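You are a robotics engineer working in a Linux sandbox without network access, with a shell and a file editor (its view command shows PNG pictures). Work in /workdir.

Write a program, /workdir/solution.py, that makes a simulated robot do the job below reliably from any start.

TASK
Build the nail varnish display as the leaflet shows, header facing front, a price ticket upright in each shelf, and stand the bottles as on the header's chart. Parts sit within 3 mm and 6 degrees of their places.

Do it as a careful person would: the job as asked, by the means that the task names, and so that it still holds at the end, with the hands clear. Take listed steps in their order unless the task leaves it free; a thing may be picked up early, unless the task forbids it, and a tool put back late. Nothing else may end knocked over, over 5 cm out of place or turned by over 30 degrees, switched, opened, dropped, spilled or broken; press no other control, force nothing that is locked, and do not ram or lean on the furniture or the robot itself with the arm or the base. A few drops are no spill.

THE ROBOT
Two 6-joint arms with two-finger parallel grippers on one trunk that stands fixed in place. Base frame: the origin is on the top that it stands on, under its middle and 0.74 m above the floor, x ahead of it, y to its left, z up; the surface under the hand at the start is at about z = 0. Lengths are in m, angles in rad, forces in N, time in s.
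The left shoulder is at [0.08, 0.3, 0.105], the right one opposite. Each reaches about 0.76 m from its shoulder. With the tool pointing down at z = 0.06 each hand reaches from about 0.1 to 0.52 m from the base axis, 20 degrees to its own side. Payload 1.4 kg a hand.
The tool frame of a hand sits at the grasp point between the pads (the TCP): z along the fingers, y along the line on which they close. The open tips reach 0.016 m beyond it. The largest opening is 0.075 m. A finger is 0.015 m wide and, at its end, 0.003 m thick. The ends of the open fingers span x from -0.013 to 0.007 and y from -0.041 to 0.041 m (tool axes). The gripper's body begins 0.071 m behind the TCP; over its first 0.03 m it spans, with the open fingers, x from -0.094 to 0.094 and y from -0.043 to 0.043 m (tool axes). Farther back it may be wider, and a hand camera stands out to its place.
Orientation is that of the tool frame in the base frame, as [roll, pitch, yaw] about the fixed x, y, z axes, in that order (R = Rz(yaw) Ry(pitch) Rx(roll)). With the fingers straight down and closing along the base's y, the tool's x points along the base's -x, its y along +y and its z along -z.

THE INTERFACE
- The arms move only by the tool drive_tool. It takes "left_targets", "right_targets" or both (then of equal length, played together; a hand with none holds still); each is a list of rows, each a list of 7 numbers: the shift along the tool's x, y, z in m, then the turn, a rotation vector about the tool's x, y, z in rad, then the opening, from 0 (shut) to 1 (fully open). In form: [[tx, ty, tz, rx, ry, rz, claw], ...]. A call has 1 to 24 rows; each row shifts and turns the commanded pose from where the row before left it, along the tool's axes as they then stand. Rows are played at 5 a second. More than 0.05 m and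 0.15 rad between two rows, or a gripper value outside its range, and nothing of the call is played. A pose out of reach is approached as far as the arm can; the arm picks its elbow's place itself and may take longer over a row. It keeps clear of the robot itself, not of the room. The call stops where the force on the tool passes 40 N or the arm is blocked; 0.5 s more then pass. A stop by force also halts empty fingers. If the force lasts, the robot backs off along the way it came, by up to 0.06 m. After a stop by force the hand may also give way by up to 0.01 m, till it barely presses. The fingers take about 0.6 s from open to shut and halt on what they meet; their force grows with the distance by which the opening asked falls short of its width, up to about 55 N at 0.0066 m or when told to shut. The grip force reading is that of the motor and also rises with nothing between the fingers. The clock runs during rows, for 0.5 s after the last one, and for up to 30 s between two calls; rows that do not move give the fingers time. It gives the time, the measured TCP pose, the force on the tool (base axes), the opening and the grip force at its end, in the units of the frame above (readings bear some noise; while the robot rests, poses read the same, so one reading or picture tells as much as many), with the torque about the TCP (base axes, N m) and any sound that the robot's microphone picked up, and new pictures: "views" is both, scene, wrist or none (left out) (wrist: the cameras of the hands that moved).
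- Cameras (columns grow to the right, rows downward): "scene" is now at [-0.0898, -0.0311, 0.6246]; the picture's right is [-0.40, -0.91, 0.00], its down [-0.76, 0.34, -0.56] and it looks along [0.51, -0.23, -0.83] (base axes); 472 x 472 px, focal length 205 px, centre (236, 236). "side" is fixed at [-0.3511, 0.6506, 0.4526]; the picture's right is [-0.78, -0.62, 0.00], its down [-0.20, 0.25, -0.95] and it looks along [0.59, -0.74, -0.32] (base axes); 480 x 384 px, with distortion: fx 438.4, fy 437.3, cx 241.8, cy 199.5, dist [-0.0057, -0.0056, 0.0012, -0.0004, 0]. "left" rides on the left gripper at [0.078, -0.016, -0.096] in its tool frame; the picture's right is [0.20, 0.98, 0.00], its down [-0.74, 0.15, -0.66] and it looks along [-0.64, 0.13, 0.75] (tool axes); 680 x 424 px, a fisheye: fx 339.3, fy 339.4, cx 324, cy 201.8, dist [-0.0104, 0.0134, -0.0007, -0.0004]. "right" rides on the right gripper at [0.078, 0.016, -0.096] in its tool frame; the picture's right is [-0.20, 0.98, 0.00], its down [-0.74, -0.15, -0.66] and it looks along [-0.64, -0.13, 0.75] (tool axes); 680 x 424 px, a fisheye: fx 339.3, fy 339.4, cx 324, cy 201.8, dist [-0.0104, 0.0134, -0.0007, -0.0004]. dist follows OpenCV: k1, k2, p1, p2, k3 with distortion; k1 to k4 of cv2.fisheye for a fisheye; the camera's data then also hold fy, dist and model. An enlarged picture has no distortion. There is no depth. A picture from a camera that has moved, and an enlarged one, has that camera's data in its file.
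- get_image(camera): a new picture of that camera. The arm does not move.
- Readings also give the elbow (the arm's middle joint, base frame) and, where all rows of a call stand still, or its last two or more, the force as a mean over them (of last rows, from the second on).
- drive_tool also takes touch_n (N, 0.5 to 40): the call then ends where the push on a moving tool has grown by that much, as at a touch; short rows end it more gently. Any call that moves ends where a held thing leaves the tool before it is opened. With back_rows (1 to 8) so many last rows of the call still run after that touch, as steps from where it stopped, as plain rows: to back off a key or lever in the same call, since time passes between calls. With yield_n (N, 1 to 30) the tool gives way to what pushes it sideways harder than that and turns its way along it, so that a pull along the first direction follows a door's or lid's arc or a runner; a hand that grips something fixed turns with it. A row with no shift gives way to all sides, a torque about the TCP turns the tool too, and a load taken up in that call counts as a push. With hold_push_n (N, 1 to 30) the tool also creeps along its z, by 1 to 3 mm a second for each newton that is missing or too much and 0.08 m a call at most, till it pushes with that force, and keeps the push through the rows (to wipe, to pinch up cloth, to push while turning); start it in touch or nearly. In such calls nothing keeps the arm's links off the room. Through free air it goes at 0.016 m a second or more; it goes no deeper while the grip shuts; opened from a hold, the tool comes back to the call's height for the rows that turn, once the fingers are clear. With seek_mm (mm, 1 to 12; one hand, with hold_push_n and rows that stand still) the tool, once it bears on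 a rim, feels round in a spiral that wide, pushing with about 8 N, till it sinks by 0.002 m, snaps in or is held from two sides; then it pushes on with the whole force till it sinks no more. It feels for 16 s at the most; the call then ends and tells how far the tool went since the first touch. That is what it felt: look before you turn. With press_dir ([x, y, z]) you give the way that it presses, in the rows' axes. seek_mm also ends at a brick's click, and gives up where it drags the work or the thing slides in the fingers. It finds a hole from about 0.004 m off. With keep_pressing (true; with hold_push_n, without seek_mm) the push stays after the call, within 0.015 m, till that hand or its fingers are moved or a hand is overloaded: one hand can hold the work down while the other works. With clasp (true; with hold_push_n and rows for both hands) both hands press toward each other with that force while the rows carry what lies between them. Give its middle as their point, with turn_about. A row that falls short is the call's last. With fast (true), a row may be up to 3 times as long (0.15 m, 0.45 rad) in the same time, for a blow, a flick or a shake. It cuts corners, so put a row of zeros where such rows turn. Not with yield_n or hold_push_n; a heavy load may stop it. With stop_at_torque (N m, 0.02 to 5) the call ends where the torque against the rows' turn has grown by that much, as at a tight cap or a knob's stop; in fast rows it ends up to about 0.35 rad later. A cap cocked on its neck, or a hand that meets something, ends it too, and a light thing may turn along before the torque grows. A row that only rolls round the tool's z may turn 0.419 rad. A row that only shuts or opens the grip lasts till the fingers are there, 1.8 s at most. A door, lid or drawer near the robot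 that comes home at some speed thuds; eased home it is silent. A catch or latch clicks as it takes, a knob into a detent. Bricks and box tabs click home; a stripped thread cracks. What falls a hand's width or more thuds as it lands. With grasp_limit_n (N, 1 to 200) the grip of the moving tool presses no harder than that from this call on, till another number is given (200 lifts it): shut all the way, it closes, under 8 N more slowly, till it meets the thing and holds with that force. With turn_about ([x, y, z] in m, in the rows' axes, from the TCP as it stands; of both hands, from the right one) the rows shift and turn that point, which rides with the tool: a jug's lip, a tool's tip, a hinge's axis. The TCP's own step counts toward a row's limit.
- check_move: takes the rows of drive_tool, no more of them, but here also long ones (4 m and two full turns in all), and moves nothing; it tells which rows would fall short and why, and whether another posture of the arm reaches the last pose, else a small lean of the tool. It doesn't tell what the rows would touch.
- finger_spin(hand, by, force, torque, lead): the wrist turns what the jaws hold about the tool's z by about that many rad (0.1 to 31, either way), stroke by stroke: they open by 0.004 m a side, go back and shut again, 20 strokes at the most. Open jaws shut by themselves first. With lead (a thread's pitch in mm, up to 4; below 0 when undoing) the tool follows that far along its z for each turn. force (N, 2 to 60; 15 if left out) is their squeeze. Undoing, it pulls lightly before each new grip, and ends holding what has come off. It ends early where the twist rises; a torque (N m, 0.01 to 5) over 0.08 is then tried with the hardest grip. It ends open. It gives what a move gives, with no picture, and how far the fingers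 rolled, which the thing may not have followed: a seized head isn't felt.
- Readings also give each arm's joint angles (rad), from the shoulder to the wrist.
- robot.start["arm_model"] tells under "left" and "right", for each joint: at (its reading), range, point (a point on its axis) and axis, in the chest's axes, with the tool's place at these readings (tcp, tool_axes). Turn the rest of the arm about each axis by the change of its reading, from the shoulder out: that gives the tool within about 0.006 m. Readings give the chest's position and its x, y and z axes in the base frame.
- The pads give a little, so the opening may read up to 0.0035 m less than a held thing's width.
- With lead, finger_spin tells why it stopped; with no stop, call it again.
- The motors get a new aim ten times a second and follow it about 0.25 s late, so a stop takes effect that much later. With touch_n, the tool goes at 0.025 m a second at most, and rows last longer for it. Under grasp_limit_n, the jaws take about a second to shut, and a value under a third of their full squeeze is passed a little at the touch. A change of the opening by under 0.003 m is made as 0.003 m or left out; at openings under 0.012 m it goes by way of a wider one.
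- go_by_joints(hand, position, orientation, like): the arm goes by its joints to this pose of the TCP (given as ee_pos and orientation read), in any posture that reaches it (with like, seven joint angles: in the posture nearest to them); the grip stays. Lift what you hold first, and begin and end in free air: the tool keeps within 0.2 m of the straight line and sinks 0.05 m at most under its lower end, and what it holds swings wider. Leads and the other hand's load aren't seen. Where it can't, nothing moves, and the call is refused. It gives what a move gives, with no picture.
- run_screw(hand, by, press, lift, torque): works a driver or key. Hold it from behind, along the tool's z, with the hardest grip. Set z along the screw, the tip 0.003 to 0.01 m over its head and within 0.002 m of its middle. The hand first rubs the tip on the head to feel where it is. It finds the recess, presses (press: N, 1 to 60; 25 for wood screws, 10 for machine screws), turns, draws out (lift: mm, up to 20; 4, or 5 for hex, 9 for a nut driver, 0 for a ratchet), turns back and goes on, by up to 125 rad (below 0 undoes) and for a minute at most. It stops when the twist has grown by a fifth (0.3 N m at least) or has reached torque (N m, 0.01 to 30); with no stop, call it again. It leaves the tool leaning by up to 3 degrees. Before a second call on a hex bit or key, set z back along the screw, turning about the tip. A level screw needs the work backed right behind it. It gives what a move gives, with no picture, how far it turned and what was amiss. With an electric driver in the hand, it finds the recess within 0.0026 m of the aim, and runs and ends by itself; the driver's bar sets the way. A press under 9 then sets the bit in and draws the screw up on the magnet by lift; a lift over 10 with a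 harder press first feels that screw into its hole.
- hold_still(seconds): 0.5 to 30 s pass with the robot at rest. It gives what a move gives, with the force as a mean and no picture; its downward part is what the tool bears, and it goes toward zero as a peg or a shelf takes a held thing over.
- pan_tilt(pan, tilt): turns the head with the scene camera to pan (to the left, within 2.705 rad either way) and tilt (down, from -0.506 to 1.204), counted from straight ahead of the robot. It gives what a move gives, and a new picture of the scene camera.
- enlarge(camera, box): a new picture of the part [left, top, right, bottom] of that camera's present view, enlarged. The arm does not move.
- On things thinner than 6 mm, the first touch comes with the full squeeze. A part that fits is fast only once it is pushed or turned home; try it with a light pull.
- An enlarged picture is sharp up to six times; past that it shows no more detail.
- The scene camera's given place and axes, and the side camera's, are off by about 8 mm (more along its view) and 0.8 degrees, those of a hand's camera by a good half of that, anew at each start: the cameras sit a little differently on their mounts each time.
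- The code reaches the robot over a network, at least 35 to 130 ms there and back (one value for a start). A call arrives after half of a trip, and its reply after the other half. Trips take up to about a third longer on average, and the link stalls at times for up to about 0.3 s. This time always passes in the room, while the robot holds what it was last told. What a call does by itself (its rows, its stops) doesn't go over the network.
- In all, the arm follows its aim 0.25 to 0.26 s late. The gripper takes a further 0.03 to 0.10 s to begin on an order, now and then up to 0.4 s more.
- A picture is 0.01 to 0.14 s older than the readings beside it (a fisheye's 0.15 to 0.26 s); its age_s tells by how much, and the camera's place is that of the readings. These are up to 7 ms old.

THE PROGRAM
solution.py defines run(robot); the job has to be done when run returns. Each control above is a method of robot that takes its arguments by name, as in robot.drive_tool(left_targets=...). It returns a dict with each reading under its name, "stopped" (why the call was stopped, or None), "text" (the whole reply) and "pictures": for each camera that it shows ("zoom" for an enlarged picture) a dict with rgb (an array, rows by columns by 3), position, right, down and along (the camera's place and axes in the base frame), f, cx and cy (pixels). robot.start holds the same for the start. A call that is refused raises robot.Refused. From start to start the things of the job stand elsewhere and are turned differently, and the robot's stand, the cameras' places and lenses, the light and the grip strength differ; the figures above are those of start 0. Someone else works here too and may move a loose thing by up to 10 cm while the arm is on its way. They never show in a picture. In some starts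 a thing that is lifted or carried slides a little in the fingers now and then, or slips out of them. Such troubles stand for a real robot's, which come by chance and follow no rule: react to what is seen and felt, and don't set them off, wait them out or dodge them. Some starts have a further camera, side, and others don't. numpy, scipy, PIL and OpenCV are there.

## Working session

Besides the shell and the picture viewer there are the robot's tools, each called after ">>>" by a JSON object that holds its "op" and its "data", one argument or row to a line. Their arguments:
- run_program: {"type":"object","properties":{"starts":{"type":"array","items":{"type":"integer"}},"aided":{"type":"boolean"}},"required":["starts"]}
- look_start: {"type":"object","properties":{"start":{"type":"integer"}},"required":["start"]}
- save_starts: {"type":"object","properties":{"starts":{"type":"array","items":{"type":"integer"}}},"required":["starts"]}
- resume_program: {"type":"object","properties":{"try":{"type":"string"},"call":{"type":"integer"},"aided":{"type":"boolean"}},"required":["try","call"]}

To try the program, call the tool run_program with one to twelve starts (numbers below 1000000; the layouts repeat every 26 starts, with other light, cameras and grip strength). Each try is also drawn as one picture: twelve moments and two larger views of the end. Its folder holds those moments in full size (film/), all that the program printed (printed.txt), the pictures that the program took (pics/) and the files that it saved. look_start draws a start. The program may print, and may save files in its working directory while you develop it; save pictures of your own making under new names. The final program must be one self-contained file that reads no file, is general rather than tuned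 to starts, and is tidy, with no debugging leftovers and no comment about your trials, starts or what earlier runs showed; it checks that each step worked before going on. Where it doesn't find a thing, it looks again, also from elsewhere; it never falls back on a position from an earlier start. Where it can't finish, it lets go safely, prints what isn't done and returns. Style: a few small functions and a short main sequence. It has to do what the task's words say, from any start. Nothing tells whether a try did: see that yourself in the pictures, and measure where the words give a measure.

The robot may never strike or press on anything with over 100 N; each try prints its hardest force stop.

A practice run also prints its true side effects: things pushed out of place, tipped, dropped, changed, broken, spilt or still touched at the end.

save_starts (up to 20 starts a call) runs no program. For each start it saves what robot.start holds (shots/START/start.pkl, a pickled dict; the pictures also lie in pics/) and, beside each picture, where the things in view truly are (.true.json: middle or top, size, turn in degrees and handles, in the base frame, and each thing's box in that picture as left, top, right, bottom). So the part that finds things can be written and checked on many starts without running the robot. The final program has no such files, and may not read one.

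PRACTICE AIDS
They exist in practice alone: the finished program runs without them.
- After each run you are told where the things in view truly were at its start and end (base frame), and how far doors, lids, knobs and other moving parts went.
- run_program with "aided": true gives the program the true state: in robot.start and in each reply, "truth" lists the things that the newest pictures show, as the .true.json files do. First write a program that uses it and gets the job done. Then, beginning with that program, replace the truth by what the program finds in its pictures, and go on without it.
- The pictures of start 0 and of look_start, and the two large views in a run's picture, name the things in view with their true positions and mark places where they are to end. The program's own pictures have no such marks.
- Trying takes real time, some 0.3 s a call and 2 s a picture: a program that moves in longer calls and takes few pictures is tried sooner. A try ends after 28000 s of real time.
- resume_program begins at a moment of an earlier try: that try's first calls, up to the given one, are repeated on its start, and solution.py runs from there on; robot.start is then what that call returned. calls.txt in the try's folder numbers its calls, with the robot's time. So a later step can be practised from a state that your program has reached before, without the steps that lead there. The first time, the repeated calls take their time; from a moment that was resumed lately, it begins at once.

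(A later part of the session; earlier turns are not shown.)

```bash
cd /workdir && cat src/5_world.py
```

```text
# ---------------------------------------------------------------- what the robot knows

TABLE = (0, .75, -.95, .65)  # the stretch of x and y that is surveyed
ROBOT_FOOT = boxes_of([(0, 60, -430, 430, 0, 30), (0, 100, 175, 425, 0, 5), (0, 100, -425, -175, 0, 5)])
GOOD_FIT, LOST_FIT = .45, .3
BASE_SPREAD = spread((4, 4, 3), (.3, .3, .5))  # how far from its place the scene camera may see the base
# Ever wider searches for a load in the fingers: how far aside, the spread of shift and turn, the fit that is enough.
LOAD_SEARCHES = ([(0, 3, 3, .75), (0, 6, 10, .75), (0, 5, 22, .52)]
                 + [(aside, 7, 4, .65) for aside in (-20, 20, -40, 40, -60, 60)])


class Thing:
    """A part, with the holder that it came in and, once it is built in, the number of its seat."""

    def __init__(self, kind, pose, eye):
        self.kind, self.pose, self.seat, self.colours, self.weights = kind, pose, None, [], []
        self.racked, self.surveyed, self.first_seen_from, self.vagueness = True, None, eye, np.inf
        self.sure, self.inspections = False, 0

    @property
    def boxes(self):
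        return placed(SHAPES[self.kind].boxes, self.pose)

    @property
    def holder(self):
        return placed(SHAPES[self.kind].holder, self.levelled) if self.racked else NO_BOXES

    @property
    def levelled(self):
        return frame([*self.pose[:2, 3], rest_height(self.kind)], Z * yaw_of(self.pose))

    def sighted(self, view, pose):
        """Takes a pose that is news, or seen from nearer and steeper. A find is sure once seen from a second side."""
        sight = view.eye - pose[:3, 3]
        self.sure |= unit(sight) @ unit(self.first_seen_from - pose[:3, 3]) < np.cos(15 * DEG)
        vagueness = max(.3, sight @ sight / max(sight[2], MM))
        news = distance(pose, self.pose) > 16 * MM * vagueness or pose[:3, 0] @ self.pose[:3, 0] < 0
        if vagueness < 1.2 * self.vagueness or news or self.seat is not None:
            self.pose, self.vagueness = pose, vagueness

    def note_colours(self, view, pose, boxes):
        """Notes the colour on a bottle's cap, or those of the header's chart, apart from brightness and glare."""
        if self.kind in SWATCHES:
            points = apply(pose, SWATCHES[self.kind])
            slant = unit(np.cross(points[6] - points[0], points[2] - points[0])) @ unit(view.eye - points[4])
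            if slant > .3 and view.sees(points, boxes).all():
                rgb = view.colours(view.pixels(points))
                rgb = rgb[[rgb.min(1).argmin()]] if self.kind == 'bottle' else rgb  # the rest of the cap is white
                chroma = rgb - rgb.mean(1)[:, None]
                self.colours.append(chroma / np.hypot(np.linalg.norm(chroma, axis=1), rgb.max(1) / 3 + 10)[:, None])
                self.weights.append((slant ** 2 * view.focal / distance(pose, view.pose)) ** 2)


def boxes_of_all(things):
    return np.vstack([NO_BOXES] + [thing.boxes for thing in things])


def camera_pose(picture):
    axes = np.c_[picture['right'], picture['down'], picture['along']]
    return frame(picture['position'], Rotation.from_matrix(axes).as_rotvec())


def lens_matrix(picture):
    return np.array([[picture['f'], 0, picture['cx'] - .5], [0, picture['f'], picture['cy'] - .5], [0, 0, 1]])


def table_mosaic(robot, balls):
    """Enlarged pieces of the scene camera's picture, joined into a view straight down with 1 mm to a pixel."""
    whole = robot.get_image(camera='scene')['pictures']['scene']
    eye, side = np.array(whole['position']), whole['rgb'].shape[1] // 4
    pose, lens = frame(eye, np.pi * unit(X - Y)), dict(f=eye[2] / MM, cx=(TABLE[3] - eye[1]) / MM, cy=800 - eye[0] / MM)
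    wide = View(whole['rgb'], camera_pose(whole), lens_matrix(whole), balls)
    table = grid(np.arange(.05, TABLE[1], .02), np.arange(*TABLE[2:], .02), [0])
    corners = np.unique(wide.pixels(table[wide.shows(table)]) // side, axis=0).astype(int) * side
    pieces = [robot.enlarge(camera='scene', box=[x, y, x + side, y + side])['pictures']['zoom']
              for x, y in corners.tolist()]
    mosaic = None
    for piece in [whole] + pieces:
        warp = lens_matrix(piece) @ camera_pose(piece)[:3, :3].T @ pose[:3, :3] @ inv(lens_matrix(lens))
        image = np.dstack([piece['rgb'], np.ones(piece['rgb'].shape[:2])]).astype(np.float32)
        image = cv2.warpPerspective(image, warp, (1600, 900), flags=cv2.INTER_LINEAR | cv2.WARP_INVERSE_MAP)
        image, covered = image[..., :3], image[..., 3] > .999
        if mosaic is None:
            mosaic = image
        elif covered.any():
            mosaic[covered] = image[covered] * mosaic[covered].mean() / image[covered].mean()
    return View(mosaic, pose, lens_matrix(lens), balls)


class Room:
    """Everything that is no part of the job, as tall as it could be from how it covers the bare table in the mosaic."""
    CELL, CORNER = 10 * MM, np.array([-.3, TABLE[2], 0])
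    CELLS = CORNER + CELL * grid(range(115), range(160), range(60)).reshape(115, 160, 60, 3)

    def __init__(self, view):
        self.view, self.fields = view, {}
        self.floor = grid(np.arange(*TABLE[:2], 5 * MM), np.arange(*TABLE[2:], 5 * MM), [0]).reshape(150, -1, 3)
        hue, saturation, value = cv2.split(cv2.cvtColor(view.colours(view.pixels(self.floor)), cv2.COLOR_RGB2HSV))
        tints = np.dstack([np.cos(hue * DEG), np.sin(hue * DEG)]) * saturation[..., None]
        middle = (self.floor[..., 0] < .5) & (abs(self.floor[..., 1]) < .4)
        usual = np.median(tints[middle], 0)
        dark = value < .35 * np.median(value[middle])
        unlike = np.linalg.norm(tints - usual, axis=-1) / np.linalg.norm(usual) + dark
        self.armed = behind_balls(view.eye, self.floor, view.balls, 25 * MM)
        self.on_table = np.maximum.accumulate(((unlike < .18) & ~self.armed).sum(0) > 6)  # a wall is at its right end
        self.bare = ndimage.median_filter(unlike < .35, 3) & self.on_table

    def places(self, reach, boxes):
        """Points of the table, 3 mm apart, that are within reach of where it is bare or hidden by the boxes."""
        near = ndimage.distance_transform_edt(~self.free_floor(boxes)) * 5 * MM <= reach
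        points = grid(np.arange(.02, TABLE[1], 3 * MM), np.arange(*TABLE[2:], 3 * MM), [0])
        return points[self.on_floor(near, points)]

    def hiding_places(self, boxes):
        """Points of the table where the mosaic shows something else, and where nothing known stands."""
        points = self.places(.03, boxes)[::23]
        return points[~self.on_floor(self.bare, points) & (box_distance(points, boxes) > 15 * MM)]

    def free_floor(self, boxes):
        hidden = self.armed | behind_boxes(self.view.eye, self.floor, boxes, 14 * MM)
        nearest = ndimage.distance_transform_edt(hidden, (5, 1), return_distances=False, return_indices=True)
        return self.bare[tuple(nearest)] & self.on_table

    def on_floor(self, mask, points):
        cells = np.round((points[..., :2] - self.floor[0, 0, :2]) / (5 * MM)).astype(int) + 1
        return np.pad(mask, 1)[np.clip(cells[..., 0], 1, len(mask) + 1), np.clip(cells[..., 1], 0, mask.shape[1] + 1)]

    def rebuild(self, boxes, arms):
        """For each arm, a field of distances to the room, the mast and the other arm where that is parked."""
        cells, eye, ahead = self.CELLS, self.view.eye, np.clip(self.CELLS, [.04, -1, 0], [1, 1, .5])
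        covered = ~self.on_floor(self.free_floor(boxes), eye + (ahead - eye) * eye[2] / (eye[2] - ahead[..., 2:]))
        filled = np.logical_and.accumulate(covered, 2)
        filled[..., 15:] = ndimage.grey_opening(filled[..., 15:], (4, 4, 1))  # what is thin is not taken to be tall
        for level in range(60):  # the leaflets at the back lean away
            filled[80:, :, level] &= np.roll(filled[..., level], round(level * np.tan(20 * DEG)), 0)[80:]
        filled |= box_distance(cells, MAST) == 0
        for arm, other in (arms, arms[::-1]):
            taken = filled.copy()
            for centre, radius in zip(*other.balls(PARKED, WIDEST)):
                cell = np.round((centre - self.CORNER) / self.CELL).astype(int)
                i, j, k = (slice(max(0, n - 6), n + 7) for n in cell)
                taken[i, j, k] |= np.linalg.norm(cells[i, j, k] - centre, axis=-1) < radius + self.CELL
            self.fields[arm.name] = (ndimage.distance_transform_edt(~taken) - .5).astype(np.float32) * self.CELL

    def block(self, boxes):
        for field in self.fields.values():
            field[..., :20] = np.minimum(field[..., :20], box_distance(self.CELLS[:, :, :20], boxes))

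    def clearance(self, arm, points):
        cells = np.moveaxis((points - self.CORNER) / self.CELL, -1, 0)
        return ndimage.map_coordinates(self.fields[arm.name], cells, order=1, mode='nearest')


class World:
    """The things, the room and the arms, with a Kalman filter over the arms' errors and the display's place."""

    def __init__(self, robot):
        self.robot, self.things, self.holders, self.room, self.site = robot, [], ROBOT_FOOT[1:], None, None
        self.errors, self.covariance, self.scene_error, self.setbacks = np.zeros(54), np.zeros((54, 54)), np.eye(4), 0
        self.arms = [Arm(robot, name, self.errors[24 * k:24 * k + 24]) for k, name in enumerate(('left', 'right'))]
        own = block_diag(spread((7,) * 3, (.5,) * 3), spread((4,) * 3, (1,) * 3), np.eye(6) * (2.2 * DEG) ** 2)
        self.covariance[:42, :42] = block_diag(own, np.zeros((6, 6)), own)
        stands = np.r_[0:6, 24:30]
        shared = np.vstack([np.block([[np.eye(3), -np.cross(arm.shoulder[:3, 3], np.eye(3)).T],
                                      [np.zeros((3, 3)), np.eye(3)]]) for arm in self.arms])
        self.covariance[np.ix_(stands, stands)] += shared @ spread((10, 10, 3), (1.4, 1.4, 1)) @ shared.T

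    def of(self, kind):
        return [thing for thing in self.things if thing.kind == kind]

    def loose(self, kind):
        return [thing for thing in self.of(kind) if thing.seat is None]

    def seated(self, kind, number):
        return next((thing for thing in self.of(kind) if thing.seat == number), None)

    def seat(self, kind, number):
        return self.base.pose @ SEATS[kind][number]

    def empty_seats(self):
        return [step for step in STEPS if not self.seated(*step)]

    def holding(self, thing):
        return any(arm.load is thing for arm in self.arms)

    def movable(self, *without):
        """The things that can be put aside."""
        return [thing for thing in self.loose('bottle') + self.loose('shelf') if thing not in without]

    def missing(self):
        return [kind for kind, count in COUNTS.items() if len(self.of(kind)) < count]

    def doubtful(self):
        """The things that need another look: unconfirmed finds, and those whose colours are wanted."""
        coloured = self.loose('bottle') + [header for header in self.of('header') if header.seat is not None]
        return [thing for thing in self.things if not thing.sure or thing in coloured and not thing.colours]

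    @property
    def ready_arms(self):
        return [arm for arm in self.arms if arm.calibrated]

    @property
    def base(self):
        return self.of('base')[0]

    def boxes(self, *without):
        return np.vstack([self.holders, *(thing.holder for thing in self.things),
                          boxes_of_all(thing for thing in self.things if thing not in without)])

    def robot_balls(self):
        return np.vstack([np.column_stack(arm.balls(arm.joints, arm.gap)) for arm in self.arms])

    def survey(self):
        """Finds the things and the room with the scene camera, while the arms are parked."""
        view = table_mosaic(self.robot, self.robot_balls())
        view.pose = self.scene_error @ view.pose
        self.room = Room(view)
        if self.of('base'):
            self.find_display(view)
        self.observe(view, [thing for thing in self.things if thing.kind != 'base' and not self.holding(thing)])
        self.discover(view)
        self.note_places()
        self.map_room()

    def note_places(self):
        """Notes where the mosaic shows each thing, if it does."""
        for thing in self.things:
            fit = track(self.room.view, thing.kind, thing.pose, 2 * resting_spread(thing.kind), self.boxes(thing))
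            thing.surveyed = fit.pose if fit.quality > GOOD_FIT else None

    def find_display(self, view):
        """Follows the base, with all that is built on it, if it has been shifted."""
        boxes = self.boxes(self.base, *(thing for thing in self.things if thing.seat is not None))
        near, *far = (track(view, 'base', self.base.pose, spread((size, size, 2), (.3, .3, size / 3)), boxes)
                      for size in (4, 20, 50, 50))
        far = max(far, key=lambda fit: fit.quality)
        if far.quality > max(near.quality + .1, LOST_FIT):
            self.shift_display(far.pose)

    def shift_display(self, pose):
        self.move_base(frame([*pose[:2, 3], 0], Z * yaw_of(pose)))
        self.forget(48, spread((8, 8, 0), (0, 0, 3)))

    def align_scene(self):
        """Corrects the scene camera's pose so that it agrees with the hands' cameras on where the things are."""
        def misses(error):
            view.pose = given @ twist(error)
            return np.r_[(view.pixels(ends[:, 0]) - pixels).ravel() / 2, error / np.repeat([15 * MM, DEG], 3)]

        view = self.room.view
        for _ in range(3):
            ends = np.reshape([apply(np.array([thing.pose, thing.surveyed]), SHAPES[thing.kind].balls[[0, -1], :3])
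                               for thing in self.things if thing.surveyed is not None], (-1, 2, 2, 3))
            given, pixels = view.pose, view.pixels(ends[:, 1])
            view.pose = given @ twist(least_squares(misses, np.zeros(6), loss='soft_l1').x)
            self.scene_error = view.pose @ inv(given) @ self.scene_error
            self.note_places()
        self.room = Room(view)

    def map_room(self):
        self.room.rebuild(np.vstack([self.boxes(), ROBOT_FOOT[:1]]), self.arms)

    def look(self, arm, things=None):
        """Looks with a hand's camera at these things, or at all, and learns from it; gives the view and the fits."""
        picture = self.robot.enlarge(camera=arm.name, box=[112, 0, 536, 424])['pictures']['zoom']
        given = camera_pose(picture)
        self.forget(24 * self.arms.index(arm) + 18, np.eye(6) * (.12 * DEG) ** 2)
        view = View(picture['rgb'], arm.true_camera(given), lens_matrix(picture), self.robot_balls())
        fits = {}
        if self.of('base'):
            fits[self.base] = self.calibrate(arm, given, view)
            view.pose, view.balls = arm.true_camera(given), self.robot_balls()
        if arm.load:
            fits[arm.load] = self.follow_load(arm, view)
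        if arm.calibrated:
            wanted = self.things if things is None else things
            fits.update(self.observe(view, [thing for thing in wanted if thing not in fits]))
            if things is None:
                self.discover(view)
        return view, fits

    def scene_view(self, picture):
        return View(picture['rgb'], self.scene_error @ camera_pose(picture), lens_matrix(picture), self.robot_balls())

    def enlarged(self, things):
        """An enlarged view of these things from the scene camera."""
        view = self.scene_view(self.robot.get_image(camera='scene')['pictures']['scene'])
        pixels = view.pixels(np.vstack([apply(thing.pose, SHAPES[thing.kind].balls[:, :3]) for thing in things]))
        half = min(np.ptp(pixels, axis=0).max() / 2 + 8, 100)
        middle = np.clip((pixels.max(0) + pixels.min(0)) / 2, half, view.size - half)
        box = np.r_[middle - half, middle + half].astype(int).tolist()
        return self.scene_view(self.robot.enlarge(camera='scene', box=box)['pictures']['zoom'])

    def base_has_gone(self):
        """Whether the scene camera misses the base where it found it."""
        place = self.base.pose if self.base.surveyed is None else self.base.surveyed
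        fit = track(self.enlarged([self.base]), 'base', place, BASE_SPREAD, self.boxes(self.base))
        return fit.quality < LOST_FIT and fit.seen > .3

    def close_up(self, things):
        """An enlarged view that is set right by the display's base, if that shows, and the base's fit."""
        view = self.enlarged(things)
        fit = track(view, 'base', self.base.pose, BASE_SPREAD, self.boxes(self.base))
        if fit.quality > GOOD_FIT and fit.seen > .15:
            view.pose = self.base.pose @ inv(fit.pose) @ view.pose
        return view, {self.base: fit}

    def glance(self, arm, things):
        """Looks with the scene camera at the load and at these parts of the display; gives the view and the fits."""
        view, fits = self.close_up([arm.load] + [self.base] * int(distance(arm.load.pose, self.base.pose) < .2))
        if breadth(view.eye, arm.load.kind, arm.load.pose) > .3:
            fits.update(self.observe(view, things))
            # without the display in view, only the load's lengthwise shift and tilt can be trusted
            anchored = any(fit.quality > GOOD_FIT and fit.seen > .15 for fit in fits.values())
            fits[arm.load] = self.follow_load(arm, view, 1 if anchored else [1, 0, 0, 0, 1, 0])
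        return view, fits

    def follow_load(self, arm, view, trusted=1):
        """Finds how the load lies in the fingers: it may have slid, or have been pushed along just before they shut."""
        kind, boxes, fit = arm.load.kind, self.boxes(arm.load), None
        broad = breadth(view.eye, kind, arm.load.pose) > .3
        edge_on = kind == 'header' and not broad  # its plain end does not tell how far off it is
        faint = kind == 'ticket' and broad  # its inner edges hardly show, so even a true fit is weak
        pads = frame(inv(arm.hold)[:3, 3]) if edge_on else inv(arm.hold)
        for aside, shift, turn, enough in LOAD_SEARCHES:
            guess = frame(unit(np.cross(arm.tool[:3, 1], Z)) * aside * MM) @ arm.tool @ arm.hold
            if not aside or box_distance(apply(inv(guess) @ arm.tool, [Z * 8 * MM]), SHAPES[kind].boxes)[0] < 5 * MM:
                slip = spread((.3 if edge_on else shift, 1, shift), (1, turn, 1))
                wider = track(view, kind, guess, restated(slip, pads), boxes)
                fit = wider if not fit or wider.quality > fit.quality + (.2 if aside else .09) else fit
            if fit.quality > enough - .25 * faint:
                break
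        if fit.quality > GOOD_FIT:
            arm.hold = arm.hold @ twist(offset(arm.tool @ arm.hold, fit.pose) * trusted)
            arm.load.pose = arm.tool @ arm.hold
        return fit

    def forget(self, first, covariance):
        """Starts six of the filter's numbers afresh."""
        part = slice(first, first + 6)
        self.errors[part] = self.covariance[part] = self.covariance[:, part] = 0
        self.covariance[part, part] = covariance

    def calibrate(self, arm, given, view):
        """Corrects the arm's errors and the base's place from where the base appears in the view."""
        def miss(errors):
            self.errors[:] = errors
            return offset(self.base.pose @ twist(errors[48:]), arm.true_camera(given) @ seen)

        seen, errors = inv(view.pose) @ self.base.pose, self.errors.copy()
        slopes = np.array([miss(errors + step) for step in 1e-5 * np.eye(len(errors))]).T / 1e-5
        self.errors[:] = errors
        self.covariance[48:, 48:] += spread((.2, .2, 0), (0, 0, .1))
        expected = slopes @ self.covariance @ slopes.T
        fit = track(view, 'base', self.base.pose, expected + spread((3, 3, 1), (.3, .3, 1)), self.boxes(self.base))
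        if fit.quality < GOOD_FIT or fit.seen < .1:
            return fit
        seen, self.base.sure = inv(view.pose) @ fit.pose, True
        if miss(errors) @ np.linalg.solve(expected + fit.covariance, miss(errors)) > 30:
            self.covariance[48:, 48:] += spread((5, 5, 0), (0, 0, 2))
        gain = self.covariance @ slopes.T @ inv(slopes @ self.covariance @ slopes.T + fit.covariance)
        for _ in range(3):
            now = self.errors.copy()
            self.errors[:] = errors - gain @ (miss(now) - slopes @ (now - errors))
        self.covariance -= gain @ slopes @ self.covariance
        self.covariance = (self.covariance + self.covariance.T) / 2
        self.move_base(self.base.pose @ twist(self.errors[48:]))
        self.errors[48:] = 0
        return fit

    def move_base(self, pose):
        change = pose @ inv(self.base.pose)
        for thing in self.things:
            if thing.kind == 'base' or thing.seat is not None:
                thing.pose = change @ thing.pose

    def locate(self, view, thing):
        """Fits a thing near where it should be; one that is not yet handled may also stand the other way round."""
        boxes, covariance = self.boxes(thing), resting_spread(thing.kind) * (1 if thing.sure else 4)
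        if thing.seat is not None:
            fit = track(view, thing.kind, self.seat(thing.kind, thing.seat), spread((2, 2, 2), (1.2, 1.2, 1)), boxes)
            doubtful = not thing.sure or fit.plain and fit.quality < .7
            wide = track(view, thing.kind, thing.pose, spread((4, 4, 7), (4, 7, 2)), boxes) if doubtful else fit
            return wide if wide.quality > fit.quality + .2 else fit
        guess = thing.pose if abs(thing.pose[2, 3] - rest_height(thing.kind)) > 12 * MM else thing.levelled
        leans = {'ticket': (-8, 0, 8), 'header': (-2, 0, 2)}.get(thing.kind, [0])  # these stand loosely in their racks
        fit = max((track(view, thing.kind, guess @ frame(turn=X * lean * DEG), covariance, boxes) for lean in leans),
                  key=lambda fit: fit.merit if thing.kind == 'header' else fit.quality)
        if thing.racked and fit.plain and thing.kind in ('side', 'shelf', 'header'):
            turned = track(view, thing.kind, guess @ frame(turn=Z * np.pi), 4 * resting_spread(thing.kind), boxes)
            return turned if turned.plain and turned.merit > 1.15 * fit.merit else fit
        return fit

    def observe(self, view, things):
        """Fits those of the things that should be in view; a loose one that is plainly not there is forgotten."""
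        fits = {}
        for thing in things:
            fit = fits[thing] = self.locate(view, thing)
            if fit.quality > GOOD_FIT and (fit.seen > .15 if thing.sure or thing.seat is not None else fit.plain):
                thing.sighted(view, fit.pose)
                thing.note_colours(view, fit.pose, self.boxes(thing))
            elif fit.quality < LOST_FIT and fit.plain and thing.seat is None and not self.holding(thing):
                self.remove(thing)
        return fits

    def discover(self, view):
        """Searches the view for the things that are not yet known: in the seat that is due, and on the table."""
        for thing in self.things[::-1]:  # two finds may have settled on the same part
            twins = [other for other in self.loose(thing.kind) if distance(other.pose, thing.pose) < 15 * MM]
            if thing in twins[1:] and not any(map(self.holding, twins)):
                self.things.remove(thing)
                twins[0].sure = False
        for kind, number in self.empty_seats()[:1] if self.site is not None else []:
            thing = Thing(kind, self.seat(kind, number), view.eye)
            thing.seat = number
            if kind in self.missing() and (fit := self.locate(view, thing)).quality > GOOD_FIT and fit.plain:
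                self.things.append(thing)
        for kind in sorted(self.missing(), key=('base', 'header', 'side', 'ticket', 'bottle', 'shelf').index):
            reach = {'base': .1, 'side': .08, 'header': .06, 'bottle': .02}.get(kind, .04) * (1 + self.setbacks / 2)
            places = self.room.places(reach, self.boxes())
            for fit in detect(view, kind, self.boxes(), places[view.shows(places)]):
                thing, balls = Thing(kind, fit.pose, view.eye), SHAPES[kind].balls
                gaps = box_distance(apply(fit.pose, balls[:, :3]) + Z * 4 * MM, boxes_of_all(self.things))
                apart = gaps > np.minimum(balls[:, 3], 3 * MM)
                if fit.quality > GOOD_FIT and fit.plain and apart.all() and kind in self.missing():
                    self.things.append(thing)
                    thing.pose = self.locate(view, thing).pose
                    thing.sighted(view, thing.levelled)
                    thing.note_colours(view, fit.pose, self.boxes(thing))

    def remove(self, thing):
        """Forgets a thing; the arms keep off its place until the room is mapped anew."""
        self.things = [other for other in self.things if other is not thing]
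        self.room.block(np.vstack([thing.boxes, thing.holder]))

    def bottle_seats(self):
        """Matches the loose bottles' colours to the chart's dots for the seats that are still empty."""
        bottles, seats = self.loose('bottle'), [n for n in range(COUNTS['bottle']) if not self.seated('bottle', n)]
        chart, *colours = (np.average(thing.colours, 0, thing.weights) for thing in self.of('header') + bottles)
        rows, columns = linear_sum_assignment(((chart[seats, None] - np.vstack(colours)) ** 2).sum(-1))
        return {seats[row]: bottles[column] for row, column in zip(rows, columns)}
```

```bash
cd /workdir && cat src/2_parts.py src/3_vision.py
```

```text
# ---------------------------------------------------------------- the parts

class Shape:
    """A part's drawing: edges to look for and how crisp they are, boxes that it fills, points that show its colour."""

    def __init__(self, tint, tinted, holder=(), crisp=1.):
        self.tint, self.tinted, self.holder, self.crisp = tint, np.array(tinted) * MM, boxes_of(holder), crisp
        self.edges, self.boxes, self.balls = np.zeros((0, 13)), NO_BOXES, np.zeros((0, 4))

    def edge(self, a, b, face, other_face, rounding=0):
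        a, b = np.array(a, float), np.array(b, float)
        count = max(1, int(np.linalg.norm(b - a) / 2))
        rest = np.r_[unit(b - a), face, other_face, rounding * MM]
        pieces = [np.r_[(a + (b - a) * (k + .5) / count) * MM, rest] for k in range(count)]
        self.edges = np.vstack([self.edges] + pieces)

    def mark(self, points, face):
            self.edge(a, b, face, face)

    def prism(self, outline, axis, low, high, rounding=0):
        """An anticlockwise outline drawn out along an axis; a third number thins that corner."""
        def corner(point, level):
            return np.insert(np.array(point[:2], float), axis, np.sign(level) * point[2] / 2 if point[2:] else level)

        def outward(a, b):
            return unit(np.insert([b[1] - a[1], a[0] - b[0]], axis, 0.))

        for before, a, b in zip(outline[-1:] + outline, outline, outline[1:] + outline[:1]):
            for level, face in ((high, np.eye(3)[axis]), (low, -np.eye(3)[axis])):
                self.edge(corner(a, level), corner(b, level), face, outward(a, b), rounding)
            if (a[0] - before[0]) * (b[1] - a[1]) > (a[1] - before[1]) * (b[0] - a[0]):
                self.edge(corner(a, low), corner(a, high), outward(before, a), outward(a, b), rounding)

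    def fill(self, *spans):
        box = boxes_of(spans)[0]
        radius = box[3:6].min()
        counts = np.ceil(2 * (box[3:6] - radius) / max(radius, 14 * MM)).astype(int) + 1
        centres = box[:3] + grid(*(np.linspace(-h, h, n) for h, n in zip(box[3:6] - radius, counts)))
        self.boxes = np.vstack([self.boxes, box])
        self.balls = np.vstack([self.balls, np.c_[centres, np.full(len(centres), radius)]])

    def block(self, x0, x1, y0, y1, z0, z1, rounding=0):
        self.fill(x0, x1, y0, y1, z0, z1)
        self.prism([(x0, y0), (x1, y0), (x1, y1), (x0, y1)], 2, z0, z1, rounding)


def rectangle(x, y, half_x, half_y, z):
    return [(x + i * half_x, y + j * half_y, z) for i, j in ((-1, -1), (1, -1), (1, 1), (-1, 1), (-1, -1))]


def arc(x, y, z, radius, start=0, end=360, pieces=24):
    return [(x + radius * np.cos(a), y + radius * np.sin(a), z) for a in np.linspace(start, end, pieces + 1) * DEG]


def base_shape():
    shape = Shape('pink', grid((-40, -20, 0, 20, 40), (-77,), (6,)))
    shape.block(-94.9, 94.9, -86.9, 86.9, 0, 6, 1.3)
    for x in (-70, 70):
        for wall, cap in ((-7.2, -83.7), (3, 79.7)):
            shape.block(x + wall, x + wall + 4.2, -79.7, 79.7, 6, 24.1, 1.3)
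            shape.block(x - 7.2, x + 7.2, cap, cap + 4, 6, 24.8, 1.3)
    shape.mark(rectangle(0, -77.05, 50, 9.05, 6.45), Z)
    return shape


def side_shape():
    tops = ((-74, 22), (-50, 31), (-28, 48), (-4, 59), (18, 76), (42, 87), (75, 108))
    shape = Shape('purple', [(0, y, z) for y, top in tops for z in np.linspace(21, top, top // 25 + 1)],
                  (-28, 28, -64, 64, -6, 18), .83)
    outline = [(-79, 2.5), (-76.5, 0), (76.5, 0), (79, 2.5), (79, 112), (73.1, 112), (71.5, 110.4), (71.5, 92),
               (67.5, 92), (67.5, 110.4), (65.9, 112), (60, 112)]
    for back, front, tab, z in ((60, 13, 42, 80), (13, -33, -4, 52), (-33, -79, -50, 24)):
        outline += [(back, z), (tab + 7, z), (tab + 7, z + 6.2), (tab + 4.5, z + 11.2, 2), (tab - 4.5, z + 11.2, 2),
                    (tab - 7, z + 6.2), (tab - 7, z), (front, z)]
        shape.fill(-2.5, 2.5, front, back, 0, z)
        shape.fill(-2, 2, tab - 6, tab + 6, z, z + 11)
    shape.fill(-2.5, 2.5, 60, 79, 0, 92)
    for y in (60, 71.5):
        shape.fill(-2.5, 2.5, y, y + 7.5, 92, 112)
    shape.prism(outline, 0, -2.5, 2.5)
    return shape


def shelf_shape():
    shape = Shape('white', grid((-80, -58, -20, 20, 58, 80), (-8, 16), (16,)))
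    shape.block(-86, 86, -21.5, 21.5, 0, 16)
    shape.mark(rectangle(0, -15.5, 25.9, 1.7, 16), Z)
    for x in (-70, 70):
        shape.mark(rectangle(x, 6, 3.2, 7.7, 16), Z)
    for x in (-40, 0, 40):
        shape.mark(arc(x, 6, 14.8, 12.65, pieces=36), Z)
    return shape


def header_shape():
    shape = Shape('pink', [*grid((-75, -35, 5, 40, 75), [0], (40, 65)), *grid((-75, -57, -39, -21), [0], (79, 127))],
                  (-53, 53, -18, 18, -6, 20))
    outline = [(-86, 0)]
    for x in (-70, 70):
        outline += [(x - 5.8, 0), (x - 3.3, 2.5), (x - 3.3, 8), (x + 3.3, 8), (x + 3.3, 2.5), (x + 5.8, 0)]
    shape.prism(outline + [(86, 0), (86, 129.6), (80.6, 135), (-80.6, 135), (-86, 129.6)], 1, -1.5, 1.5)
    shape.fill(-86, 86, -1.5, 1.5, 0, 135)
    for outline in [rectangle(48, 102.15, 30, 26.15, 0)] + [arc(x, z, 0, 7.2, pieces=16) for x, _, z in CHART / MM]:
        shape.mark([(x, -1.6, z) for x, z, _ in outline], -Y)
    return shape


def ticket_shape():
    shape = Shape('yellow', grid((-20, 0, 20), (0,), (17, 30)), (-17, 17, -25, 25, -6, 12))
    shape.prism([(-25, 2.4), (-22.6, 0), (22.6, 0), (25, 2.4), (25, 33.5), (-25, 33.5)], 1, -1, 1)
    shape.fill(-25, 25, -1, 1, 0, 33.5)
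    return shape


def bottle_shape():
    """Drawn as it looks from its -y side; it is turned to face each camera."""
    shape = Shape('any', [(0, 0, 50)], crisp=.93)
    lines = [arc(0, 0, 65.5, 7.14, 0, 180, 12), arc(0, 0, 66, 5.87), arc(0, 0, 37.6, 7.27, 195, 345, 10),
             arc(0, 0, 2.2, 11.8, 180, 360, 14), arc(0, 0, 30.9, 12, 0, 40, 4), arc(0, 0, 30.9, 12, 140, 180, 4)]
    for way in (-1, 1):
        lines += [[(way * 7.27, 0, 39), (way * 7.14, 0, 65)], [(way * 12, 0, 3), (way * 12, 0, 30)]]
    for line in lines:
        shape.mark(line, (0, -.6, .8))
    shape.fill(-11, 11, -11, 11, 0, 37)
    shape.fill(-7, 7, -7, 7, 37, 66)
    return shape


# The chart's dots on the header, and the seats on the base in the leaflet's order: bottles from the back row on.
CHART = np.array([(x, -1.6, z) for z in (118.2, 102, 85.8) for x in (30, 48, 66)]) * MM
SHELVES = [(0, -56, 30), (0, -10, 58), (0, 36, 86)]
SEATS = {'side': [(-70, 0, 6), (70, 0, 6)], 'shelf': SHELVES, 'header': [(0, 69.5, 90)],
         'ticket': [(0, y - 15.5, z + 6) for _, y, z in SHELVES[::-1]],
         'bottle': [(x, y + 6, z + 6) for _, y, z in SHELVES[::-1] for x in (-40, 0, 40)]}
SEATS = {kind: frame(np.array(places) * MM) for kind, places in SEATS.items()}
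SHAPES = {'base': base_shape(), 'side': side_shape(), 'shelf': shelf_shape(), 'header': header_shape(),
          'ticket': ticket_shape(), 'bottle': bottle_shape()}
COUNTS = {'base': 1, **{kind: len(seats) for kind, seats in SEATS.items()}}
STEPS = [(kind, number) for kind in SEATS for number in range(COUNTS[kind])]
SWATCHES = {'header': CHART, 'bottle': grid((-2.5, 0, 2.5), (-2.5, 0, 2.5), [66]) * MM}  # where colours are read


def rest_height(kind):
    return 6 * MM if len(SHAPES[kind].holder) else 0


# ---------------------------------------------------------------- vision

TINTS = {'pink': (300, 368, .1, .75), 'purple': (240, 312, .2, 1), 'yellow': (42, 70, .5, 1), 'white': (0, 360, 0, .3),
         'any': (0, 360, 0, 1)}


def balanced(image):
    """Takes the camera's colour cast out, going by the whitest pixels. Overexposed ones stay as they are."""
    pixels = image[::6, ::6].reshape(-1, 3)
    pixels = pixels[pixels.max(1) < 253]
    white = np.median(pixels[pixels.min(1) >= np.percentile(pixels.min(1), 97)], 0) + 1
    cast = np.clip(white / white.mean(), .87, 1.13)
    return image / (1 + (cast - 1) * np.clip((255 - image.max(2, keepdims=True)) / 30, 0, 1))


class View:
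    """A pinhole picture with its camera's pose, and the balls of the robot that may hide things in it."""

    def __init__(self, image, pose, lens, balls):
        self.image = balanced(cv2.GaussianBlur(image.astype(np.float32), (0, 0), .7))
        self.pose, self.focal, self.centre, self.balls = pose, lens[0, 0], lens[:2, 2], balls
        self.size, self.maps = np.array(image.shape[1::-1]), {}

    @property
    def eye(self):
        return self.pose[:3, 3]

    def pixels(self, points):
        local = (points - self.eye) @ self.pose[:3, :3]
        return self.focal * local[..., :2] / np.maximum(local[..., 2:], 1e-4) + self.centre

    def shows(self, points):
        pixels = self.pixels(points)
        return ((pixels > 3) & (pixels < self.size - 4)).all(-1)

    def sees(self, points, boxes):
        seen = self.shows(points)
        seen[seen] = (~behind_boxes(self.eye, points[seen], boxes, .7 * MM)
                      & ~behind_balls(self.eye, points[seen], self.balls, 1.5 * MM))
        return seen

    def colours(self, pixels):
        spots = pixels.reshape(len(pixels), -1, 2).astype(np.float32)
        found = cv2.remap(self.image, spots, None, cv2.INTER_LINEAR, borderMode=cv2.BORDER_REPLICATE)
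        return found.reshape(pixels.shape[:-1] + (3,))

    def look_up(self, table, pixels, shrink=1, layer=0):
        x, y = (np.clip((pixels[..., k] + .5) / shrink, 0, table.shape[2 - k] - 1).astype(int) for k in (0, 1))
        return table[layer, y, x]

    def tinted(self, tint, points):
        """Whether the picture has this tint at, or right beside, the points."""
        if tint not in self.maps:
            hue, saturation, value = cv2.split(cv2.cvtColor(self.image, cv2.COLOR_RGB2HSV))
            low, high, pale, deep = TINTS[tint]
            mask = ((hue - low) % 360 <= high - low) & (saturation >= pale) & (saturation <= deep) & (value > 25)
            self.maps[tint] = np.pad(ndimage.maximum_filter(mask, 5)[1:-1, 1:-1], 1)[None]
        return self.look_up(self.maps[tint], self.pixels(points))

    def edginess(self, shrink):
        """For eight directions, how strong an edge runs that way at each pixel of the shrunken picture."""
        if shrink not in self.maps:
            small = cv2.resize(self.image, None, fx=1 / shrink, fy=1 / shrink, interpolation=cv2.INTER_AREA)
            dx, dy = cv2.Sobel(small, -1, 1, 0) / 8, cv2.Sobel(small, -1, 0, 1) / 8
            xx, xy, yy = (dx * dx).sum(-1), (dx * dy).sum(-1), (dy * dy).sum(-1)
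            strength, layers = np.sqrt(xx + yy), []
            for sin, cos in ((np.sin(a), np.cos(a)) for a in np.arange(8) * np.pi / 8):
                share = (xx * sin ** 2 - 2 * xy * sin * cos + yy * cos ** 2) / (xx + yy + 1e-6)
                layer = cv2.GaussianBlur(share ** 3 * strength / (strength + 8), (0, 0), 1)
                layers.append(np.pad(layer[1:-1, 1:-1], 1))
            self.maps[shrink] = np.array(layers, np.float32)
        return self.maps[shrink]


def facing(view, kind, poses):
    """Bottles are turned about their axis to face the camera; other parts stay as they are."""
    if kind != 'bottle':
        return poses
    eye = inv(poses) @ np.r_[view.eye, 1]
    return poses @ frame(turn=Z * np.arctan2(eye[..., :1], -eye[..., 1:2]))


def seen_edges(view, shape, pose, boxes):
    """Points and directions, in the part's axes, of the edges in view, and their share of those facing the camera."""
    points, along, face, other_face, rounding = np.split(shape.edges, [3, 6, 9, 12], 1)
    eye = apply(inv(pose), view.eye)
    sight = unit(eye - points)
    a, b = (face * sight).sum(1), (other_face * sight).sum(1)
    outward = unit(np.cross(along, sight))
    outward *= np.sign((outward * (face + other_face)).sum(1))[:, None]
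    points = points + rounding * (np.where((a * b < 0)[:, None], outward, unit(face + other_face)) - face - other_face)
    turned_to = (np.maximum(a, b) > .05) & ((a == b) | ~behind_boxes(eye, points, shape.boxes, -.4 * MM))
    seen = np.flatnonzero(turned_to)[view.sees(apply(pose, points[turned_to]), boxes)]
    return points[seen], along[seen], len(seen) / max(1, turned_to.sum())


def edge_scores(view, points, along, poses, step, faces=None):
    """How well edges lie on the picture's edges at each pose, with a tolerance of about half a step."""
    depth = max((poses[:, :3, 3].mean(0) - view.eye) @ view.pose[:3, 2], distance(poses, view.pose).mean() / 2)
    shrink = int(np.clip(round(.6 * step * view.focal / depth), 1, 8))
    scores = []
    for some in np.array_split(poses, len(poses) // 2000 + 1):
        pixels = view.pixels(apply(some, points))
        run = view.pixels(apply(some, points + along * MM)) - pixels
        layer = np.round(np.arctan2(run[..., 1], run[..., 0]) * 8 / np.pi).astype(int) % 8
        found = view.look_up(view.edginess(shrink), pixels, shrink, layer)
        if faces is not None:
            sight = (inv(some) @ np.r_[view.eye, 1])[:, None, :3] - points
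            found = found * (np.maximum((sight * faces[:, :3]).sum(-1), (sight * faces[:, 3:]).sum(-1)) > 0)
        scores.append(found.mean(1))
    return np.concatenate(scores)


def edge_offsets(view, pixels, normals, reach):
    """Places and weights of the picture's edges along each normal."""
    steps = np.arange(-reach - 2, reach + 3)
    sideways = np.array([-1.5, 0, 1.5])[:, None] * (normals[:, ::-1] * [-1, 1])[:, None, None]
    patch = view.colours(pixels[:, None, None] + steps[:, None, None] * normals[:, None, None] + sideways)
    slope = np.linalg.norm((patch[:, 2:] - patch[:, :-2]).mean(2), axis=-1) / 2
    askew = np.linalg.norm(patch[:, 2:-2, 2] - patch[:, 2:-2, 0], axis=-1) / 3
    a, b, c = slope[:, :-2], slope[:, 1:-1], slope[:, 2:]
    peak = (b > a) & (b >= c) & (b > 1)
    weights = peak * b / (b + 2.5) * b ** 2 / (b ** 2 + 6 * askew ** 2 + 1e-6)
    return steps[2:-2] + peak * .5 * (a - c) / np.minimum(a - 2 * b + c, -1e-6), weights


class Fit:
    """A part's pose pulled from a start onto the picture's edges, and toward a guess that has the given covariance.

    It tells how well the edges match, what share of them is seen, and whether the part would be in plain view.
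    Its merit also counts how many edges it accounts for.
    """

    def __init__(self, view, kind, start, guess, covariance, boxes):
        self.pose, self.quality, self.merit, self.seen, self.plain, shape = start, 0, 0, 0, False, SHAPES[kind]
        points, along, share = seen_edges(view, shape, start, boxes)
        if len(points) < 12:
            return
        prior, rows = 4 * np.linalg.inv(covariance), np.arange(len(points))
        for width in (3, 2, 1.5, 1, 1):
            world = apply(self.pose, points)
            pixels = view.pixels(world)
            normals = unit(view.pixels(apply(self.pose, points + along * 1e-4)) - pixels)[:, ::-1] * [1, -1]
            places, weights = edge_offsets(view, pixels, normals, int(2.5 * width) + 2)
            local = (world - view.eye) @ view.pose[:3, :3]
            pull = view.focal / local[:, 2:] * np.c_[normals, -(normals * local[:, :2]).sum(1) / local[:, 2]]
            pull = pull @ view.pose[:3, :3].T @ self.pose[:3, :3]
            jacobian, drift, step = np.c_[pull, np.cross(points, pull)], offset(guess, self.pose), np.zeros(6)
            for _ in range(4):
                match = weights * np.exp(-.5 * ((places - (jacobian @ step)[:, None]) / width) ** 2)
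                best = match.argmax(1)
                weighted = jacobian.T * match[rows, best] / width ** 2
                step = np.linalg.solve(weighted @ jacobian + prior, weighted @ places[rows, best] - prior @ drift)
            self.pose = self.pose @ twist(step)
        spots, broad = apply(self.pose, shape.tinted), breadth(view.eye, kind, start) > .3
        tinted = view.tinted(shape.tint, spots[view.sees(spots, boxes)])
        right_tint = min(1, (tinted.sum() + 2) / ((.85 if broad else .5) * len(tinted) + 2))
        self.quality = match[rows, best].mean() / shape.crisp * right_tint
        self.seen, self.merit = share, self.quality * len(points) ** .4
        self.plain = share > .5 and broad and local[:, 2].mean() / view.focal < 1.15 * MM
        self.covariance = 4 * np.linalg.inv(weighted @ jacobian + prior)


def best_apart(poses, scores, count, apart):
    """The best poses, none of which lies like a better one."""
    marks = np.c_[poses[:, :3, 3], poses[:, :3, 0] * 40 * MM]
    scores, chosen = scores.copy(), []
    while len(chosen) < count and scores.max() > 0:
        chosen.append(scores.argmax())
        scores[np.linalg.norm(marks - marks[chosen[-1]], axis=1) < apart] = 0
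    return poses[chosen]


def track(view, kind, guess, covariance, boxes):
    """The best fit among poses that are drawn ever more closely round the guess."""
    turned_back = inv(facing(view, kind, guess)) @ guess
    guess, covariance = guess @ inv(turned_back), restated(covariance, turned_back)
    points, along, _ = seen_edges(view, SHAPES[kind], guess, boxes)
    starts = [guess]
    if len(points) >= 12:
        thin, root = len(points) // 120 + 1, np.linalg.cholesky(covariance)
        step = np.sqrt(np.trace(covariance[:3, :3]) + np.trace(covariance[3:, 3:]) * (points ** 2).sum(1).mean()) / 4
        draws = np.zeros((30, 6))
        for scale in .4 ** np.arange(1 + max(0, np.log(step / MM) / np.log(2.5))):
            draws = np.repeat(draws, int(30 + 120 * scale * min(1, step / (8 * MM))), 0)
            draws += scale * RANDOM.normal(size=draws.shape) @ root.T
            scores = edge_scores(view, points[::thin], along[::thin], guess @ twist(draws), step * scale)
            draws = draws[np.argsort(-scores)[:30]]
        starts += list(best_apart(guess @ twist(draws), np.arange(30., 0, -1), 4, MM))
    fits = [Fit(view, kind, start, guess, covariance, boxes) for start in starts]
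    drifts = [offset(guess, fit.pose) for fit in fits]
    scores = [fit.quality - .004 * drift @ np.linalg.solve(covariance, drift) for fit, drift in zip(fits, drifts)]
    best = fits[np.argmax(scores)]
    best.pose = best.pose @ turned_back
    return best


def spread(shifts, turns):
    """A covariance from deviations in mm and degrees."""
    return np.diag(np.r_[np.multiply(shifts, MM), np.multiply(turns, DEG)] ** 2)


def resting_spread(kind):
    leans = {'side': (1, 2), 'header': (2, 1), 'ticket': (3, 1)}.get(kind, (.7, .7))
    return spread((4, 4, 2), (*leans, .01 if kind == 'bottle' else 2))


def breadth(eye, kind, poses):
    """How large a part looks from the eye, as a share of its largest face: little where it is seen edge-on."""
    size = np.ptp(SHAPES[kind].edges[:, :3], axis=0)
    return abs(unit((inv(poses) @ np.r_[eye, 1])[..., :3] - Z * size[2] / 2)) @ (size.min() / size)


def detect(view, kind, boxes, places):
    """Fits, best first, of parts of one kind that rest at any of the places, turned any way."""
    shape, poses = SHAPES[kind], []
    places = places + Z * rest_height(kind)
    places = places[box_distance(places, boxes) > 8 * MM]
    for yaw in [0] if kind == 'bottle' else np.arange(0, 360, 4) * DEG:
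        turned = apply(frame(turn=Z * yaw), shape.tinted)
        left = places[view.tinted(shape.tint, places + turned[0])]
        left = left[view.tinted(shape.tint, left[:, None] + turned).mean(1) > .8]
        poses.append(frame(left, Z * yaw))
    poses = np.concatenate(poses)
    for count, step, keep in ((25, 6 * MM, 3000), (200, 3 * MM, 1000)):
        if not len(poses):
            return []
        poses = facing(view, kind, poses)
        edges = shape.edges[::len(shape.edges) // count + 1]
        scores = edge_scores(view, edges[:, :3], edges[:, 3:6], poses, step, edges[:, 6:12])
        scores *= breadth(view.eye, kind, poses) ** .15
        best = np.argsort(-scores)[:keep]
        poses, scores = poses[best], scores[best]
    fits = []
    for pose in best_apart(poses, scores, 6 + 3 * COUNTS[kind], 9 * MM):
        hidden_by = np.vstack([boxes, placed(shape.holder, pose)])
        fits.append(track(view, kind, pose, resting_spread(kind) / 4, hidden_by))
    return sorted(fits, key=lambda fit: -fit.quality * breadth(view.eye, kind, fit.pose) ** .15)
```

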